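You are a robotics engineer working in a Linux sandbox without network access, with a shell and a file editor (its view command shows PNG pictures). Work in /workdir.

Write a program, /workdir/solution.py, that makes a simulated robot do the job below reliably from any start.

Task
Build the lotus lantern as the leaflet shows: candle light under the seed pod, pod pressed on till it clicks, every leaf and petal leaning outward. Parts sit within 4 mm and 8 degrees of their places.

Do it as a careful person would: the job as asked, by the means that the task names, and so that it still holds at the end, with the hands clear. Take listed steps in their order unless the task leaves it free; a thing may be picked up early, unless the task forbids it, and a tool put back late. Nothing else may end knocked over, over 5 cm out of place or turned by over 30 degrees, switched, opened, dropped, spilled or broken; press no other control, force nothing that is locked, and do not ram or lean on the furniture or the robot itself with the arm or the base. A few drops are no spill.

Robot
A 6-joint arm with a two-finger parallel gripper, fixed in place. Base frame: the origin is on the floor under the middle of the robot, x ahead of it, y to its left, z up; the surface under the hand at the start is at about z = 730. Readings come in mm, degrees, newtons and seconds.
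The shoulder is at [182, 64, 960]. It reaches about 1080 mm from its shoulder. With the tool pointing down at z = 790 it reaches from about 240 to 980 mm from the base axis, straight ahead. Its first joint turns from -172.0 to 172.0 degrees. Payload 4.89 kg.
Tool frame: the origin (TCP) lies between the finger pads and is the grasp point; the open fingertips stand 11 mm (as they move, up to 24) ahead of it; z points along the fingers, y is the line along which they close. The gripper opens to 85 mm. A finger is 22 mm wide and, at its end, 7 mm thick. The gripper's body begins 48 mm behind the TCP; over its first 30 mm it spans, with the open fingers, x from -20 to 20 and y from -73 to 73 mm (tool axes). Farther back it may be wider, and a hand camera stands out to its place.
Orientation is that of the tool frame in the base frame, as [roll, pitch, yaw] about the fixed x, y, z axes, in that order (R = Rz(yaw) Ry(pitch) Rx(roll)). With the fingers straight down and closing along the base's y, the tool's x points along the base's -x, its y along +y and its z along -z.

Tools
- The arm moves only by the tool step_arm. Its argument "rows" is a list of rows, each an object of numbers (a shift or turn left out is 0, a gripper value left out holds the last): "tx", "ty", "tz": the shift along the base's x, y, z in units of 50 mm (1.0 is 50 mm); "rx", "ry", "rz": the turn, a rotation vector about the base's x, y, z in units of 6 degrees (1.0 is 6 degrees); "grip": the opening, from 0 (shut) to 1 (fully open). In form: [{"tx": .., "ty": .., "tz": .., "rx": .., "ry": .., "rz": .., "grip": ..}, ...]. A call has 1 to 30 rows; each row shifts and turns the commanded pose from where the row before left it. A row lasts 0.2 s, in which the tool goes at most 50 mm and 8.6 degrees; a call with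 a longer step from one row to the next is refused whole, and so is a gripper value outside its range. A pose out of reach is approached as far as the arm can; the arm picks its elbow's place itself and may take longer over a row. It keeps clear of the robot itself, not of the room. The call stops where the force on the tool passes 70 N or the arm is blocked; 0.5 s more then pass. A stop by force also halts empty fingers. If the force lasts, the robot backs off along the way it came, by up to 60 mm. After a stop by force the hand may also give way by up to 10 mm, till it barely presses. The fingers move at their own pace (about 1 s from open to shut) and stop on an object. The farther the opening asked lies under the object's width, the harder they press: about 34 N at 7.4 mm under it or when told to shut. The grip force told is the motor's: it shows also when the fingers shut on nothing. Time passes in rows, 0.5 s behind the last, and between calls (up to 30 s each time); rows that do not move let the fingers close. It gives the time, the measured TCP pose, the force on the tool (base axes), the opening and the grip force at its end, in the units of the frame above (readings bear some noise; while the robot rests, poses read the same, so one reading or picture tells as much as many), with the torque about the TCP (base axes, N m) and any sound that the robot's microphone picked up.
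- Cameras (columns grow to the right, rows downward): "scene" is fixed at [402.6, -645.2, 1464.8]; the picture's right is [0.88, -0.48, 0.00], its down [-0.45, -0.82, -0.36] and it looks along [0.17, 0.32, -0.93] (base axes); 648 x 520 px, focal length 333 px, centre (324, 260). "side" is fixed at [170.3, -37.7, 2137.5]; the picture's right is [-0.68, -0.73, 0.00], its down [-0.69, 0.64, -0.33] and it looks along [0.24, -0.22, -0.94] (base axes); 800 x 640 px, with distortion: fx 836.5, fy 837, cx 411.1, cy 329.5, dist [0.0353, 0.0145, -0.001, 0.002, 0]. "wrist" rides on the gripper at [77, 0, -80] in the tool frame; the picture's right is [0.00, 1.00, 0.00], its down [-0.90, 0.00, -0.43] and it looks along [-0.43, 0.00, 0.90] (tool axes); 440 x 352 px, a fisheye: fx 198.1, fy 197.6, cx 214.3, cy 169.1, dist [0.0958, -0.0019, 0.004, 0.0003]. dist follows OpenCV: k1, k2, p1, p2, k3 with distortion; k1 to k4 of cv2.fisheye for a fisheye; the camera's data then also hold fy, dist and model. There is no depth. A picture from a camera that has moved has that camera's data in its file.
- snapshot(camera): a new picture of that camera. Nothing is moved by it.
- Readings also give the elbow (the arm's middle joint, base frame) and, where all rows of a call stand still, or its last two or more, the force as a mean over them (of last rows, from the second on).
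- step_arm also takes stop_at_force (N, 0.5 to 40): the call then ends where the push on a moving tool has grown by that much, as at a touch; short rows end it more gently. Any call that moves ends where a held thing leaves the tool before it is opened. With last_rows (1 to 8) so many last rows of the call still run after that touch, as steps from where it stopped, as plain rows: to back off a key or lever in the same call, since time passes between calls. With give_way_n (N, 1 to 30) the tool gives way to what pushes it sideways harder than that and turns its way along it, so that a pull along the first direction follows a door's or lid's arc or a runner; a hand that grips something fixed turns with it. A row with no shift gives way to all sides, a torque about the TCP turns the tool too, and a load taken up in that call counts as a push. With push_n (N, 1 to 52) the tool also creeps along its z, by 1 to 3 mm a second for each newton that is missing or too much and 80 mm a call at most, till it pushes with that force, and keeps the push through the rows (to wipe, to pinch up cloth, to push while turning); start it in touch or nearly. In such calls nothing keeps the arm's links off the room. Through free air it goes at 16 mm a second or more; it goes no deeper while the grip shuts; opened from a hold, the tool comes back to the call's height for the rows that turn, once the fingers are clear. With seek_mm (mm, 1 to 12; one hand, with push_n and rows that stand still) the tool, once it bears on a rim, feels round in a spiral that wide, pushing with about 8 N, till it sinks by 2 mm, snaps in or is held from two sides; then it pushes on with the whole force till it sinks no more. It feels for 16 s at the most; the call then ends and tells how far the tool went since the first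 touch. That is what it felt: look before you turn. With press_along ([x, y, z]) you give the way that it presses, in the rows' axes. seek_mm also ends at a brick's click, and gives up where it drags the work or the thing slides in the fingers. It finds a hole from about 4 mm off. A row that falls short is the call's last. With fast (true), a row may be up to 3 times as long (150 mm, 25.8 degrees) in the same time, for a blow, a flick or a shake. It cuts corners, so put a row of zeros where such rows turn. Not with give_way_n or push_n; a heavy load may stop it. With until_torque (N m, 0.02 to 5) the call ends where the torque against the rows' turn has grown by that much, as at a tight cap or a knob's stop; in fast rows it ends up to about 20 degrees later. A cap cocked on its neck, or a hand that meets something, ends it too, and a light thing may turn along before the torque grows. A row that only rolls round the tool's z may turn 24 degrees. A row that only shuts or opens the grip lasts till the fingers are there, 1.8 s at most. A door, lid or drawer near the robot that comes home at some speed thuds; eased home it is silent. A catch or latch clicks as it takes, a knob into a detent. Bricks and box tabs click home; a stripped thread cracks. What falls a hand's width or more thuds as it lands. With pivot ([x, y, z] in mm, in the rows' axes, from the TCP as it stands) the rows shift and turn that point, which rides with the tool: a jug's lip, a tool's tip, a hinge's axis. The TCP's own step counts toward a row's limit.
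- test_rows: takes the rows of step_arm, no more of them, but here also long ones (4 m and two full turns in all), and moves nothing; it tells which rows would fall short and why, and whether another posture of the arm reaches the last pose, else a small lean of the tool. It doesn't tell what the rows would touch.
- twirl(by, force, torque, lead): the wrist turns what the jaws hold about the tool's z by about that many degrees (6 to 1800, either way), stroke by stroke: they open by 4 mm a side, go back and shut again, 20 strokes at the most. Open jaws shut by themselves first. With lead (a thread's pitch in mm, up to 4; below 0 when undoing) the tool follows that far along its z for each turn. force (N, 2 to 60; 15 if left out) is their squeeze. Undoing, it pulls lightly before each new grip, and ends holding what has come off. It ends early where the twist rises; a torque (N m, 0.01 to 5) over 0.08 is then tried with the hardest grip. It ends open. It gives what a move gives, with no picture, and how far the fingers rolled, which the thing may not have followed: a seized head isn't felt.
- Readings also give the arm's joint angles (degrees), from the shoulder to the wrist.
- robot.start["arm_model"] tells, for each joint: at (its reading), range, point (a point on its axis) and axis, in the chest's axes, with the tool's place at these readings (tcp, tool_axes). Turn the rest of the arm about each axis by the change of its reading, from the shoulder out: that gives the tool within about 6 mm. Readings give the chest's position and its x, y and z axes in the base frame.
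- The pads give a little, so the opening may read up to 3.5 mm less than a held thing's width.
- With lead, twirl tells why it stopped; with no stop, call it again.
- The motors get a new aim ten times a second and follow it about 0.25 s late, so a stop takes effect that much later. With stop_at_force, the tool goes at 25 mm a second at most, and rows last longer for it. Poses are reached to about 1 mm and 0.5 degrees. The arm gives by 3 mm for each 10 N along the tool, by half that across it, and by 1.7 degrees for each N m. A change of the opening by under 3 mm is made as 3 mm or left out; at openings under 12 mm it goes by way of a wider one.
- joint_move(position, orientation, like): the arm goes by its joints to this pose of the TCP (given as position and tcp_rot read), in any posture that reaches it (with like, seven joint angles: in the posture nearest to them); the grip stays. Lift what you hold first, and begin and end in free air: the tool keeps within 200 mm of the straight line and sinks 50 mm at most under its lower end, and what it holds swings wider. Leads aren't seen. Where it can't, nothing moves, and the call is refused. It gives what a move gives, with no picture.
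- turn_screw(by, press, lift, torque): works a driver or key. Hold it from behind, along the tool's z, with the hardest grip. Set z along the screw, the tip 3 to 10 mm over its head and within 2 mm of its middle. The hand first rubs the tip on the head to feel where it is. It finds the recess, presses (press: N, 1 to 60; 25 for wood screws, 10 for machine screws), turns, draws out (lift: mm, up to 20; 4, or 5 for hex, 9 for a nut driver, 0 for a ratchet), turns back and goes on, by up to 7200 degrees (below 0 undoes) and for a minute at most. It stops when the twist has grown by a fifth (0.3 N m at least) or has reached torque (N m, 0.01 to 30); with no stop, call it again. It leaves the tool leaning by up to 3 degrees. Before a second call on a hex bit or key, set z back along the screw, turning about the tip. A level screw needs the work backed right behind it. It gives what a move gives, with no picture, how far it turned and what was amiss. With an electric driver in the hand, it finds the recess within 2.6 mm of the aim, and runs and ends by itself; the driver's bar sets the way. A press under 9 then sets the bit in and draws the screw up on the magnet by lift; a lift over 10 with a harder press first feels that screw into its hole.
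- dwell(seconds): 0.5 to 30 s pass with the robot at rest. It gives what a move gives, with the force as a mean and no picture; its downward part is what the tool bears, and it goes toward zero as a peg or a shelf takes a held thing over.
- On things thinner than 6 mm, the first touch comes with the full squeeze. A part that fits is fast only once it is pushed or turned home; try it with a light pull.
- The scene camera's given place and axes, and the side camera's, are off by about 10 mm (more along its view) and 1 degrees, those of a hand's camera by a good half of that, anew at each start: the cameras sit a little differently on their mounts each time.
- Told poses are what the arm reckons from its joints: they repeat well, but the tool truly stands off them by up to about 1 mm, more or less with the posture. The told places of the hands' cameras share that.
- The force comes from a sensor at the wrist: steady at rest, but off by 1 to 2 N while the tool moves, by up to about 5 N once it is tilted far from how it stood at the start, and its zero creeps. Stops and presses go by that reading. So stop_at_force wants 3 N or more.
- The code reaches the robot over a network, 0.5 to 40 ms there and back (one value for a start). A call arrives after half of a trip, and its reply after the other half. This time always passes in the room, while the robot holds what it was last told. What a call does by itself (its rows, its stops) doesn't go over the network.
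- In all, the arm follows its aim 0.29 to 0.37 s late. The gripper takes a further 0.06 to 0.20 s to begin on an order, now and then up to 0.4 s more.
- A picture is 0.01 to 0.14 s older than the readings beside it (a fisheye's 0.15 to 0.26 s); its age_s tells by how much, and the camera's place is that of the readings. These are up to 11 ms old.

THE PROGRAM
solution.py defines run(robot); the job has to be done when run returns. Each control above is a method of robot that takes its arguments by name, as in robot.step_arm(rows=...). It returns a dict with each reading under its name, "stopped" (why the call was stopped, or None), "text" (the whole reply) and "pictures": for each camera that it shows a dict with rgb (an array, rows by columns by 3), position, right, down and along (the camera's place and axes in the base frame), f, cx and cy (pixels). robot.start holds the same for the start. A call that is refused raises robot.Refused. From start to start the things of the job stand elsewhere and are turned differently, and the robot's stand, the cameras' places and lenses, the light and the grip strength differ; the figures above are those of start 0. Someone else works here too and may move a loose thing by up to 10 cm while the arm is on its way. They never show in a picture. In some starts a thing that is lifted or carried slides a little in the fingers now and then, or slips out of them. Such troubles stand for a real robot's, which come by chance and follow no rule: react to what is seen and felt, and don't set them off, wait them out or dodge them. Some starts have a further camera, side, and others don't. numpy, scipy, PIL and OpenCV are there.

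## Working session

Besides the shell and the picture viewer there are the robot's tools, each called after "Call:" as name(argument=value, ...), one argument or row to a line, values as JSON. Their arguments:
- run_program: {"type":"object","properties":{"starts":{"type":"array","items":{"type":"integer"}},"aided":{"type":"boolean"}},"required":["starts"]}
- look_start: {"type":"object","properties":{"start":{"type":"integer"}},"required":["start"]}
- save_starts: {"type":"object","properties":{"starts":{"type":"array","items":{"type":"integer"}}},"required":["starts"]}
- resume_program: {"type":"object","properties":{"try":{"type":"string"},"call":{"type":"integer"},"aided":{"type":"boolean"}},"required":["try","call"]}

Start 0 reads:
time_s: 0.0
position: [402.1, -367.4, 1053.5]
tcp_rot: [180.0, 0.0, -180.0]
contact_force: [0.0, 0.0, 0.0]
torque: [0.0, 0.0, 0.0]
gripper_width: 85.2
grip_force: 0.1
joint angles: [-62.5, 0.3, 0.0, 102.9, 103.2, 90.0, -62.5]
elbow: [66.9, 1.1, 1385.0]
chest position: [0.1, 0.0, 960.1]
chest axes: [[1.0, 0.0, 0.0], [0.0, 1.0, 0.0], [0.0, 0.0, 1.0]]
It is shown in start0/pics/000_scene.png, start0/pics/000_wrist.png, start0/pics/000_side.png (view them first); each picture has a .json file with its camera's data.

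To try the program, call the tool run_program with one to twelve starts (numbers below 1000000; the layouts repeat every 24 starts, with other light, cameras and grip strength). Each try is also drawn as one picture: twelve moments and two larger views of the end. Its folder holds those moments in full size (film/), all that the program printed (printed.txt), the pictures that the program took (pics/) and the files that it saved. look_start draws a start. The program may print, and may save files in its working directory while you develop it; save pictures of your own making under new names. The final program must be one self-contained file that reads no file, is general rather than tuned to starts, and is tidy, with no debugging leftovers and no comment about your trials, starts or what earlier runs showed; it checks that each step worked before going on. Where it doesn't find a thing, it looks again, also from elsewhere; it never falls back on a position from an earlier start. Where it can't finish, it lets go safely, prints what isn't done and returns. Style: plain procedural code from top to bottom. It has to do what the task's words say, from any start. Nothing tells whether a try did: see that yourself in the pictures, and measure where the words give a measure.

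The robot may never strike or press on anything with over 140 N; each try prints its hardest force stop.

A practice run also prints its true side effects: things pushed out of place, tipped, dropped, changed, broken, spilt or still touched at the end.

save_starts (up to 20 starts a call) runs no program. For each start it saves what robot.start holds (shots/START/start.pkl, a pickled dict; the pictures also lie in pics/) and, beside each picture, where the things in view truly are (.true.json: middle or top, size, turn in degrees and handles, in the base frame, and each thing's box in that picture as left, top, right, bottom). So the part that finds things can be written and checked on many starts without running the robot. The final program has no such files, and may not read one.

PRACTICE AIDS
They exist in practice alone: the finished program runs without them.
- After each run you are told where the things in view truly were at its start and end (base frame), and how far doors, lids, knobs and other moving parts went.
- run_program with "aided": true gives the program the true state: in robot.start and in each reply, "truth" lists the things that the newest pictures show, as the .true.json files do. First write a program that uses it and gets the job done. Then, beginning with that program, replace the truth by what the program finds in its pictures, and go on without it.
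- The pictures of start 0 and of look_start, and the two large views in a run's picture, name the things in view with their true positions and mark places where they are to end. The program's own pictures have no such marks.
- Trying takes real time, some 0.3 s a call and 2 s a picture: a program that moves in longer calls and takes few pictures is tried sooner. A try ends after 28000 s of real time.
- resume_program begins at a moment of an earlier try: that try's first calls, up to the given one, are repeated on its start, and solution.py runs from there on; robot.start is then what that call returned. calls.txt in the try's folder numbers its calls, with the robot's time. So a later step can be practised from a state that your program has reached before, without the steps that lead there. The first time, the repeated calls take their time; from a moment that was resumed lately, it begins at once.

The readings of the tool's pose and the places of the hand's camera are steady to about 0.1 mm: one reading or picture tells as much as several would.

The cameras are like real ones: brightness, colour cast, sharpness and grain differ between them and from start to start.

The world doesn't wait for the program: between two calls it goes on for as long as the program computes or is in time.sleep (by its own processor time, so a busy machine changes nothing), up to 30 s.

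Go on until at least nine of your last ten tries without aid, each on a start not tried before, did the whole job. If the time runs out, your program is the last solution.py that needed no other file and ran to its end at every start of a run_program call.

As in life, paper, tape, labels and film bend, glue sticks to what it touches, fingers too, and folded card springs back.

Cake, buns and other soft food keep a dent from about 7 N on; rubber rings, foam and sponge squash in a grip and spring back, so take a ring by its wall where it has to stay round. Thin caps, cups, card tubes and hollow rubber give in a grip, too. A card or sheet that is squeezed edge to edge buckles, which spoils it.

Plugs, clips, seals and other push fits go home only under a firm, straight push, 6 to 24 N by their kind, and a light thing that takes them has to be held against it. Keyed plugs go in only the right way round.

```bash
cd /workdir; ls -laR . | head -50; cat start0/pics/*.json; nproc; python3 -c "import cv2, numpy, scipy; print(cv2.__version__, numpy.__version__, scipy.__version__)"
```

```text
.:
total 16
drwxr-xr-x  4 agent agent 4096 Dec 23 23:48 .
drwxr-xr-x 22 root  root  4096 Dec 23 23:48 ..
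drwxr-xr-x  2 agent agent 4096 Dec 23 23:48 pics
drwxr-xr-x  3 agent agent 4096 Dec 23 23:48 start0

./pics:
total 8
drwxr-xr-x 2 agent agent 4096 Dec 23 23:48 .
drwxr-xr-x 4 agent agent 4096 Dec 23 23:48 ..

./start0:
total 12
drwxr-xr-x 3 agent agent 4096 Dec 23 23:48 .
drwxr-xr-x 4 agent agent 4096 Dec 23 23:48 ..
drwxr-xr-x 2 agent agent 4096 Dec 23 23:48 pics

./start0/pics:
total 1588
drwxr-xr-x 2 agent agent   4096 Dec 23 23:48 .
drwxr-xr-x 3 agent agent   4096 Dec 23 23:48 ..
-rw-r--r-- 1 agent agent    196 Jan  1  1970 000_scene.json
-rw-r--r-- 1 agent agent 572257 Jan  1  1970 000_scene.png
-rw-r--r-- 1 agent agent    272 Jan  1  1970 000_side.json
-rw-r--r-- 1 agent agent 779526 Jan  1  1970 000_side.png
-rw-r--r-- 1 agent agent    270 Jan  1  1970 000_wrist.json
-rw-r--r-- 1 agent agent 247375 Jan  1  1970 000_wrist.png
{"position": [402.6, -645.2, 1464.8], "right": [0.8768, -0.4808, 0.0], "down": [-0.4484, -0.8177, -0.361], "along": [0.1735, 0.3165, -0.9326], "f": 332.8, "cx": 324.0, "cy": 260.0, "age_s": 0.025}{"position": [170.3, -37.7, 2137.5], "right": [-0.6781, -0.735, 0.0], "down": [-0.6939, 0.6402, -0.3296], "along": [0.2422, -0.2235, -0.9441], "f": 836.5, "cx": 411.1, "cy": 329.5, "fy": 837.0, "dist": [0.0353, 0.0145, -0.001, 0.002, 0], "model": "radial", "age_s": 0.036}{"position": [326.1, -367.0, 1133.2], "right": [0.0006, 1.0, -0.0008], "down": [0.9027, -0.0002, 0.4302], "along": [0.4302, -0.001, -0.9027], "f": 198.1, "cx": 214.3, "cy": 169.1, "fy": 197.6, "dist": [0.0958, -0.0019, 0.004, 0.0003], "model": "fisheye", "age_s": 0.209}2
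4.12.0 2.3.5 1.16.1
```

View /workdir/start0/pics/000_scene.png

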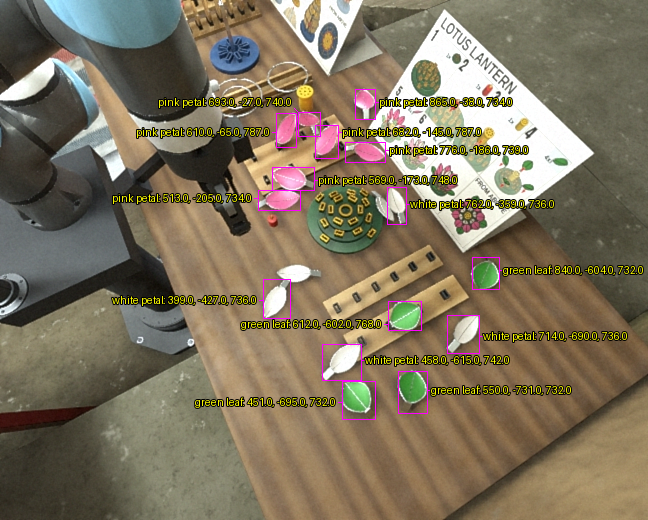

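View /workdir/start0/pics/000_wrist.png

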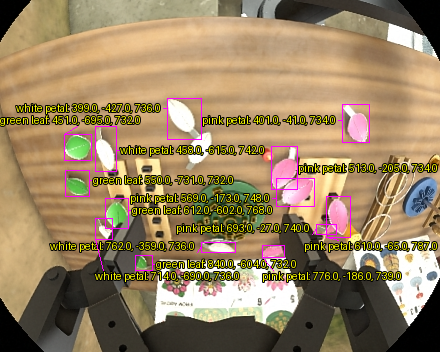

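View /workdir/start0/pics/000_side.png

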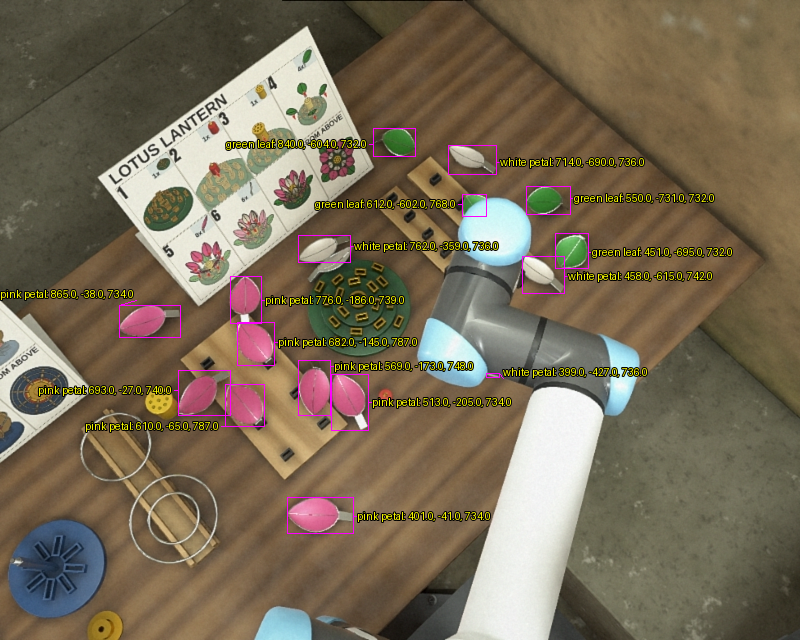

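Call:
save_starts(
  starts=[0,1,2,3,4,5,6,7,8,9,10,11,12,13,14,15,16,17,18,19],
)

```text
shots/0: start.pkl, pics/000_scene.true.json, pics/000_wrist.true.json, pics/000_side.true.json
shots/1: start.pkl, pics/000_scene.true.json, pics/000_wrist.true.json, pics/000_side.true.json
shots/2: start.pkl, pics/000_scene.true.json, pics/000_wrist.true.json, pics/000_side.true.json
shots/3: start.pkl, pics/000_scene.true.json, pics/000_wrist.true.json, pics/000_side.true.json
shots/4: start.pkl, pics/000_scene.true.json, pics/000_wrist.true.json, pics/000_side.true.json
shots/5: start.pkl, pics/000_scene.true.json, pics/000_wrist.true.json, pics/000_side.true.json
shots/6: start.pkl, pics/000_scene.true.json, pics/000_wrist.true.json, pics/000_side.true.json
shots/7: start.pkl, pics/000_scene.true.json, pics/000_wrist.true.json, pics/000_side.true.json
shots/8: start.pkl, pics/000_scene.true.json, pics/000_wrist.true.json, pics/000_side.true.json
shots/9: start.pkl, pics/000_scene.true.json, pics/000_wrist.true.json, pics/000_side.true.json
shots/10: start.pkl, pics/000_scene.true.json, pics/000_wrist.true.json, pics/000_side.true.json
shots/11: start.pkl, pics/000_scene.true.json, pics/000_wrist.true.json, pics/000_side.true.json
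shots/12: start.pkl, pics/000_scene.true.json, pics/000_wrist.true.json, pics/000_side.true.json
shots/13: start.pkl, pics/000_scene.true.json, pics/000_wrist.true.json, pics/000_side.true.json
shots/14: start.pkl, pics/000_scene.true.json, pics/000_wrist.true.json, pics/000_side.true.json
shots/15: start.pkl, pics/000_scene.true.json, pics/000_wrist.true.json, pics/000_side.true.json
shots/16: start.pkl, pics/000_scene.true.json, pics/000_wrist.true.json, pics/000_side.true.json
shots/17: start.pkl, pics/000_scene.true.json, pics/000_wrist.true.json, pics/000_side.true.json
shots/18: start.pkl, pics/000_scene.true.json, pics/000_wrist.true.json, pics/000_side.true.json
shots/19: start.pkl, pics/000_scene.true.json, pics/000_wrist.true.json, pics/000_side.true.json
```

```bash
cd /workdir; ls -R shots | head -40; cat shots/0/pics/*scene*.true.json; free -g; pip list 2>/dev/null
```

```text
shots:
0
1
10
11
12
13
14
15
16
17
18
19
2
3
4
5
6
7
8
9

shots/0:
pics
start.pkl

shots/0/pics:
000_scene.json
000_scene.png
000_scene.true.json
000_side.json
000_side.png
000_side.true.json
000_wrist.json
000_wrist.png
000_wrist.true.json

shots/1:
pics
start.pkl
{"time_s": 0.0, "things": [{"name": "green leaf", "centre": [451.0, -695.0, 732.0], "size": [62.0, 57.0, 55.0], "yaw": 101.0, "tilt": 43, "foot_top_z": [691.0, 773.0], "box": [342, 381, 375, 419]}, {"name": "green leaf", "centre": [612.0, -602.0, 768.0], "size": [62.0, 57.0, 55.0], "yaw": 0.0, "tilt": 3, "foot_top_z": [739.0, 797.0], "box": [388, 301, 421, 330]}, {"name": "green leaf", "centre": [550.0, -731.0, 732.0], "size": [62.0, 57.0, 55.0], "yaw": 39.0, "tilt": 43, "foot_top_z": [691.0, 773.0], "box": [398, 371, 427, 413]}, {"name": "green leaf", "centre": [840.0, -604.0, 732.0], "size": [62.0, 57.0, 55.0], "yaw": -144.0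, "tilt": 43, "foot_top_z": [691.0, 773.0], "box": [472, 257, 499, 289]}, {"name": "pink petal", "centre": [693.0, -27.0, 740.0], "size": [57.0, 55.0, 92.0], "yaw": 95.0, "tilt": 69, "foot_top_z": [695.0, 786.0], "box": [298, 112, 320, 136]}, {"name": "pink petal", "centre": [610.0, -65.0, 787.0], "size": [57.0, 55.0, 92.0], "yaw": 0.0, "tilt": 3, "foot_top_z": [739.0, 834.0], "box": [276, 113, 296, 147]}, {"name": "pink petal", "centre": [865.0, -38.0, 734.0], "size": [57.0, 55.0, 92.0], "yaw": 64.0, "tilt": 58, "foot_top_z": [685.0, 783.0], "box": [355, 89, 375, 119]}, {"name": "pink petal", "centre": [401.0, -41.0, 734.0], "size": [57.0, 55.0, 92.0], "yaw": 44.0, "tilt": 58, "foot_top_z": [685.0, 783.0]}, {"name": "pink petal", "centre": [513.0, -205.0, 734.0], "size": [57.0, 55.0, 92.0], "yaw": -15.0, "tilt": 58, "foot_top_z": [685.0, 783.0], "box": [258, 190, 300, 210]}, {"name": "pink petal", "centre": [569.0, -173.0, 748.0], "size": [57.0, 55.0, 92.0], "yaw": 112.0, "tilt": 49, "foot_top_z": [688.0, 807.0], "box": [272, 167, 314, 190]}, {"name": "pink petal", "centre": [682.0, -145.0, 787.0], "size": [57.0, 55.0, 92.0], "yaw": 0.0, "tilt": 3, "foot_top_z": [739.0, 834.0], "box": [315, 125, 338, 158]}, {"name": "pink petal", "centre": [776.0, -186.0, 739.0], "size": [57.0, 55.0, 92.0], "yaw": -36.0, "tilt": 66, "foot_top_z": [694.0, 784.0], "box": [345, 142, 385, 162]}, {"name": "white petal", "centre": [762.0, -359.0, 736.0], "size": [28.0, 41.0, 97.0], "yaw": 75.0, "tilt": 72, "foot_top_z": [707.0, 765.0], "box": [387, 187, 406, 224]}, {"name": "white petal", "centre": [714.0, -690.0, 736.0], "size": [28.0, 41.0, 97.0], "yaw": 18.0, "tilt": 72, "foot_top_z": [707.0, 764.0], "box": [447, 315, 479, 353]}, {"name": "white petal", "centre": [399.0, -427.0, 736.0], "size":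 [28.0, 41.0, 97.0], "yaw": -146.0, "tilt": 72, "foot_top_z": [707.0, 765.0], "box": [263, 279, 290, 318]}, {"name": "white petal", "centre": [458.0, -615.0, 742.0], "size": [28.0, 41.0, 97.0], "yaw": 12.0, "tilt": 64, "foot_top_z": [708.0, 777.0], "box": [322, 344, 361, 380]}]}               total        used        free      shared  buff/cache   available
Mem:               3           0           3           0           0           3
Swap:              0           0           0
```

Call:
save_starts(
  starts=[20,21,22,23],
)

```text
shots/20: start.pkl, pics/000_scene.true.json, pics/000_wrist.true.json, pics/000_side.true.json
shots/21: start.pkl, pics/000_scene.true.json, pics/000_wrist.true.json, pics/000_side.true.json
shots/22: start.pkl, pics/000_scene.true.json, pics/000_wrist.true.json, pics/000_side.true.json
shots/23: start.pkl, pics/000_scene.true.json, pics/000_wrist.true.json, pics/000_side.true.json
```

```bash
cd /workdir; mkdir -p v; python3 -c "
import pickle,json,cv2,numpy as np
S=[pickle.load(open(f'shots/{i}/start.pkl','rb')) for i in range(24)]
for i,s in enumerate(S):
    print(i,s['position'],s['tcp_rot'],s['joint angles'],s['chest position'],{k:(v['rgb'].shape[:2],v['f']) for k,v in s['pictures'].items()})
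for g in range(6):
    ims=[cv2.resize(S[g*4+j]['pictures']['side']['rgb'],(800,640))[...,::-1] for j in range(4)]
    cv2.imwrite(f'v/side{g}.png',np.vstack([np.hstack(ims[:2]),np.hstack(ims[2:])]))
im=S[0]['pictures']['side']['rgb'][...,::-1]
cv2.imwrite('v/a.png',cv2.resize(im[10:400,80:480],None,fx=3,fy=3,interpolation=cv2.INTER_CUBIC))
"; python3 -c "
import sys,os
for p in sys.path:
    if 'site' in p: print(p,os.listdir(p))"
```

```text
0 [402.1, -367.4, 1053.5] [180.0, 0.0, -180.0] [-62.5, 0.3, 0.0, 102.9, 103.2, 90.0, -62.5] [0.1, 0.0, 960.1] {'scene': ((520, 648), 332.8), 'wrist': ((352, 440), 198.1), 'side': ((640, 800), 836.5)}
1 [545.6, 323.7, 1057.2] [-180.0, 0.1, -179.9] [20.4, 11.3, 0.0, 90.1, 101.6, 90.0, 20.4] [-0.1, -0.1, 960.0] {'scene': ((520, 648), 253.7), 'wrist': ((352, 440), 198.1), 'side': ((640, 800), 665.8)}
2 [379.3, -276.1, 990.7] [180.0, 0.0, -180.0] [-59.4, -8.5, 0.0, 120.6, 112.2, 90.0, -59.4] [-0.1, -0.1, 960.0] {'scene': ((520, 648), 295.3), 'wrist': ((352, 440), 198.1), 'side': ((640, 800), 540.7)}
3 [553.1, -273.1, 1033.4] [-179.9, 0.0, 180.0] [-42.7, 9.4, 0.0, 95.9, 105.4, 90.0, -42.7] [-0.0, -0.1, 959.9] {'scene': ((520, 648), 217.2), 'wrist': ((352, 440), 198.1), 'side': ((640, 800), 636.5)}
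4 [536.7, 88.4, 1065.0] [180.0, 0.0, 179.9] [-5.5, -2.5, 0.0, 103.9, 101.4, 90.0, -5.4] [0.1, 0.0, 959.9] {'scene': ((520, 648), 217.2), 'wrist': ((352, 440), 198.1), 'side': ((640, 800), 626.7)}
5 [501.4, -294.7, 1072.3] [180.0, -0.1, 180.0] [-48.3, 3.8, 0.0, 96.5, 100.2, 90.0, -48.3] [0.0, -0.1, 960.0] {'scene': ((520, 648), 281.2), 'wrist': ((352, 440), 198.1), 'side': ((640, 800), 539.2)}
6 [386.5, -303.3, 1082.5] [-179.9, 0.0, 180.0] [-60.4, -8.5, 0.0, 106.7, 98.3, 90.0, -60.3] [-0.1, -0.0, 960.0] {'scene': ((520, 648), 262.7), 'wrist': ((352, 440), 198.1), 'side': ((640, 800), 539.7)}
7 [564.9, -302.8, 1031.8] [-180.0, 0.0, 180.0] [-44.1, 12.8, 0.0, 92.0, 104.8, 90.0, -44.1] [-0.0, 0.0, 959.8] {'scene': ((520, 648), 293.1), 'wrist': ((352, 440), 198.1), 'side': ((640, 800), 707.5)}
8 [147.8, -570.9, 1081.4] [-180.0, 0.0, 180.0] [-94.7, 10.0, 0.0, 88.1, 98.1, 90.0, -94.7] [-0.0, 0.0, 959.9] {'scene': ((520, 648), 217.2), 'wrist': ((352, 440), 198.1), 'side': ((640, 800), 720.7)}
9 [186.7, -527.8, 1081.9] [-180.0, 0.0, -180.0] [-90.8, 5.2, 0.0, 93.5, 98.7, 90.0, -90.8] [0.2, 0.1, 960.0] {'scene': ((520, 648), 264.2), 'wrist': ((352, 440), 198.1), 'side': ((640, 800), 723.6)}
10 [473.7, -59.2, 1050.8] [180.0, -0.1, -179.9] [-26.8, -11.8, 0.0, 114.0, 102.2, 90.0, -26.9] [-0.0, -0.0, 960.1] {'scene': ((520, 648), 250.9), 'wrist': ((352, 440), 198.1), 'side': ((640, 800), 575.0)}
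11 [1.1, 538.4, 984.7] [-180.0, 0.1, -180.0] [82.0, 8.7, 0.0, 104.4, 113.1, 90.1, 82.0] [0.1, -0.1, 959.9] {'scene': ((520, 648), 235.4), 'wrist': ((352, 440), 198.1), 'side': ((640, 800), 592.1)}
12 [390.1, -234.6, 977.6] [-180.0, 0.0, -179.9] [-54.7, -10.4, 0.0, 124.2, 113.9, 90.0, -54.8] [0.0, -0.0, 960.2] {'scene': ((520, 648), 271.0), 'wrist': ((352, 440), 198.1), 'side': ((640, 800), 581.0)}
13 [442.1, -121.3, 1072.8] [180.0, 0.0, -180.0] [-37.1, -15.1, 0.0, 113.2, 98.2, 90.0, -37.2] [0.0, 0.0, 960.0] {'scene': ((520, 648), 238.4), 'wrist': ((352, 440), 198.1), 'side': ((640, 800), 863.7)}
14 [555.7, 74.6, 1043.3] [-180.0, 0.1, 180.0] [-6.9, 0.5, 0.0, 104.3, 104.8, 90.0, -7.0] [0.1, 0.1, 959.9] {'scene': ((520, 648), 274.7), 'wrist': ((352, 440), 198.1), 'side': ((640, 800), 618.1)}
15 [343.6, -262.1, 1034.1] [-180.0, -0.1, 180.0] [-63.0, -16.2, 0.0, 119.8, 103.5, 90.0, -63.0] [-0.1, -0.1, 960.1] {'scene': ((520, 648), 249.9), 'wrist': ((352, 440), 198.1), 'side': ((640, 800), 762.8)}
16 [455.6, -187.9, 981.9] [180.0, 0.0, -180.0] [-43.2, -5.6, 0.0, 119.6, 114.0, 90.0, -43.2] [0.0, 0.2, 960.1] {'scene': ((520, 648), 336.6), 'wrist': ((352, 440), 198.1), 'side': ((640, 800), 681.0)}
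17 [513.1, -202.6, 1079.4] [180.0, 0.0, -180.0] [-39.7, -1.2, 0.0, 100.5, 99.3, 90.0, -39.7] [0.0, -0.0, 960.0] {'scene': ((520, 648), 267.2), 'wrist': ((352, 440), 198.1), 'side': ((640, 800), 633.4)}
18 [498.4, -192.1, 1004.1] [179.9, 0.0, 179.8] [-40.0, -1.0, 0.0, 111.7, 110.7, 89.9, -39.8] [0.1, 0.0, 960.1] {'scene': ((520, 648), 256.7), 'wrist': ((352, 440), 198.1), 'side': ((640, 800), 630.4)}
19 [584.4, -244.7, 1037.0] [-180.0, 0.0, -180.0] [-38.4, 11.3, 0.0, 93.1, 104.4, 90.0, -38.4] [-0.2, 0.1, 960.0] {'scene': ((520, 648), 264.3), 'wrist': ((352, 440), 198.1), 'side': ((640, 800), 713.3)}
20 [316.1, -311.0, 1028.5] [180.0, -0.1, 179.9] [-69.9, -13.3, 0.0, 118.5, 105.2, 90.1, -69.8] [0.0, 0.1, 959.8] {'scene': ((520, 648), 313.0), 'wrist': ((352, 440), 198.1), 'side': ((640, 800), 721.1)}
21 [144.1, -578.4, 988.3] [-180.0, 0.0, 180.0] [-95.0, 14.1, 0.0, 97.2, 111.2, 90.0, -95.0] [0.2, 0.1, 960.0] {'scene': ((520, 648), 262.2), 'wrist': ((352, 440), 198.1), 'side': ((640, 800), 642.3)}
22 [607.4, 176.9, 1031.5] [-180.0, 0.0, -180.0] [4.4, 11.0, 0.0, 94.3, 105.4, 90.0, 4.5] [0.1, -0.1, 959.9] {'scene': ((520, 648), 217.2), 'wrist': ((352, 440), 198.1), 'side': ((640, 800), 735.5)}
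23 [224.3, -525.2, 1024.9] [-180.0, 0.0, -180.0] [-86.7, 7.9, 0.0, 99.0, 106.9, 90.0, -86.7] [-0.1, -0.1, 960.0] {'scene': ((520, 648), 222.1), 'wrist': ((352, 440), 198.1), 'side': ((640, 800), 702.9)}
```

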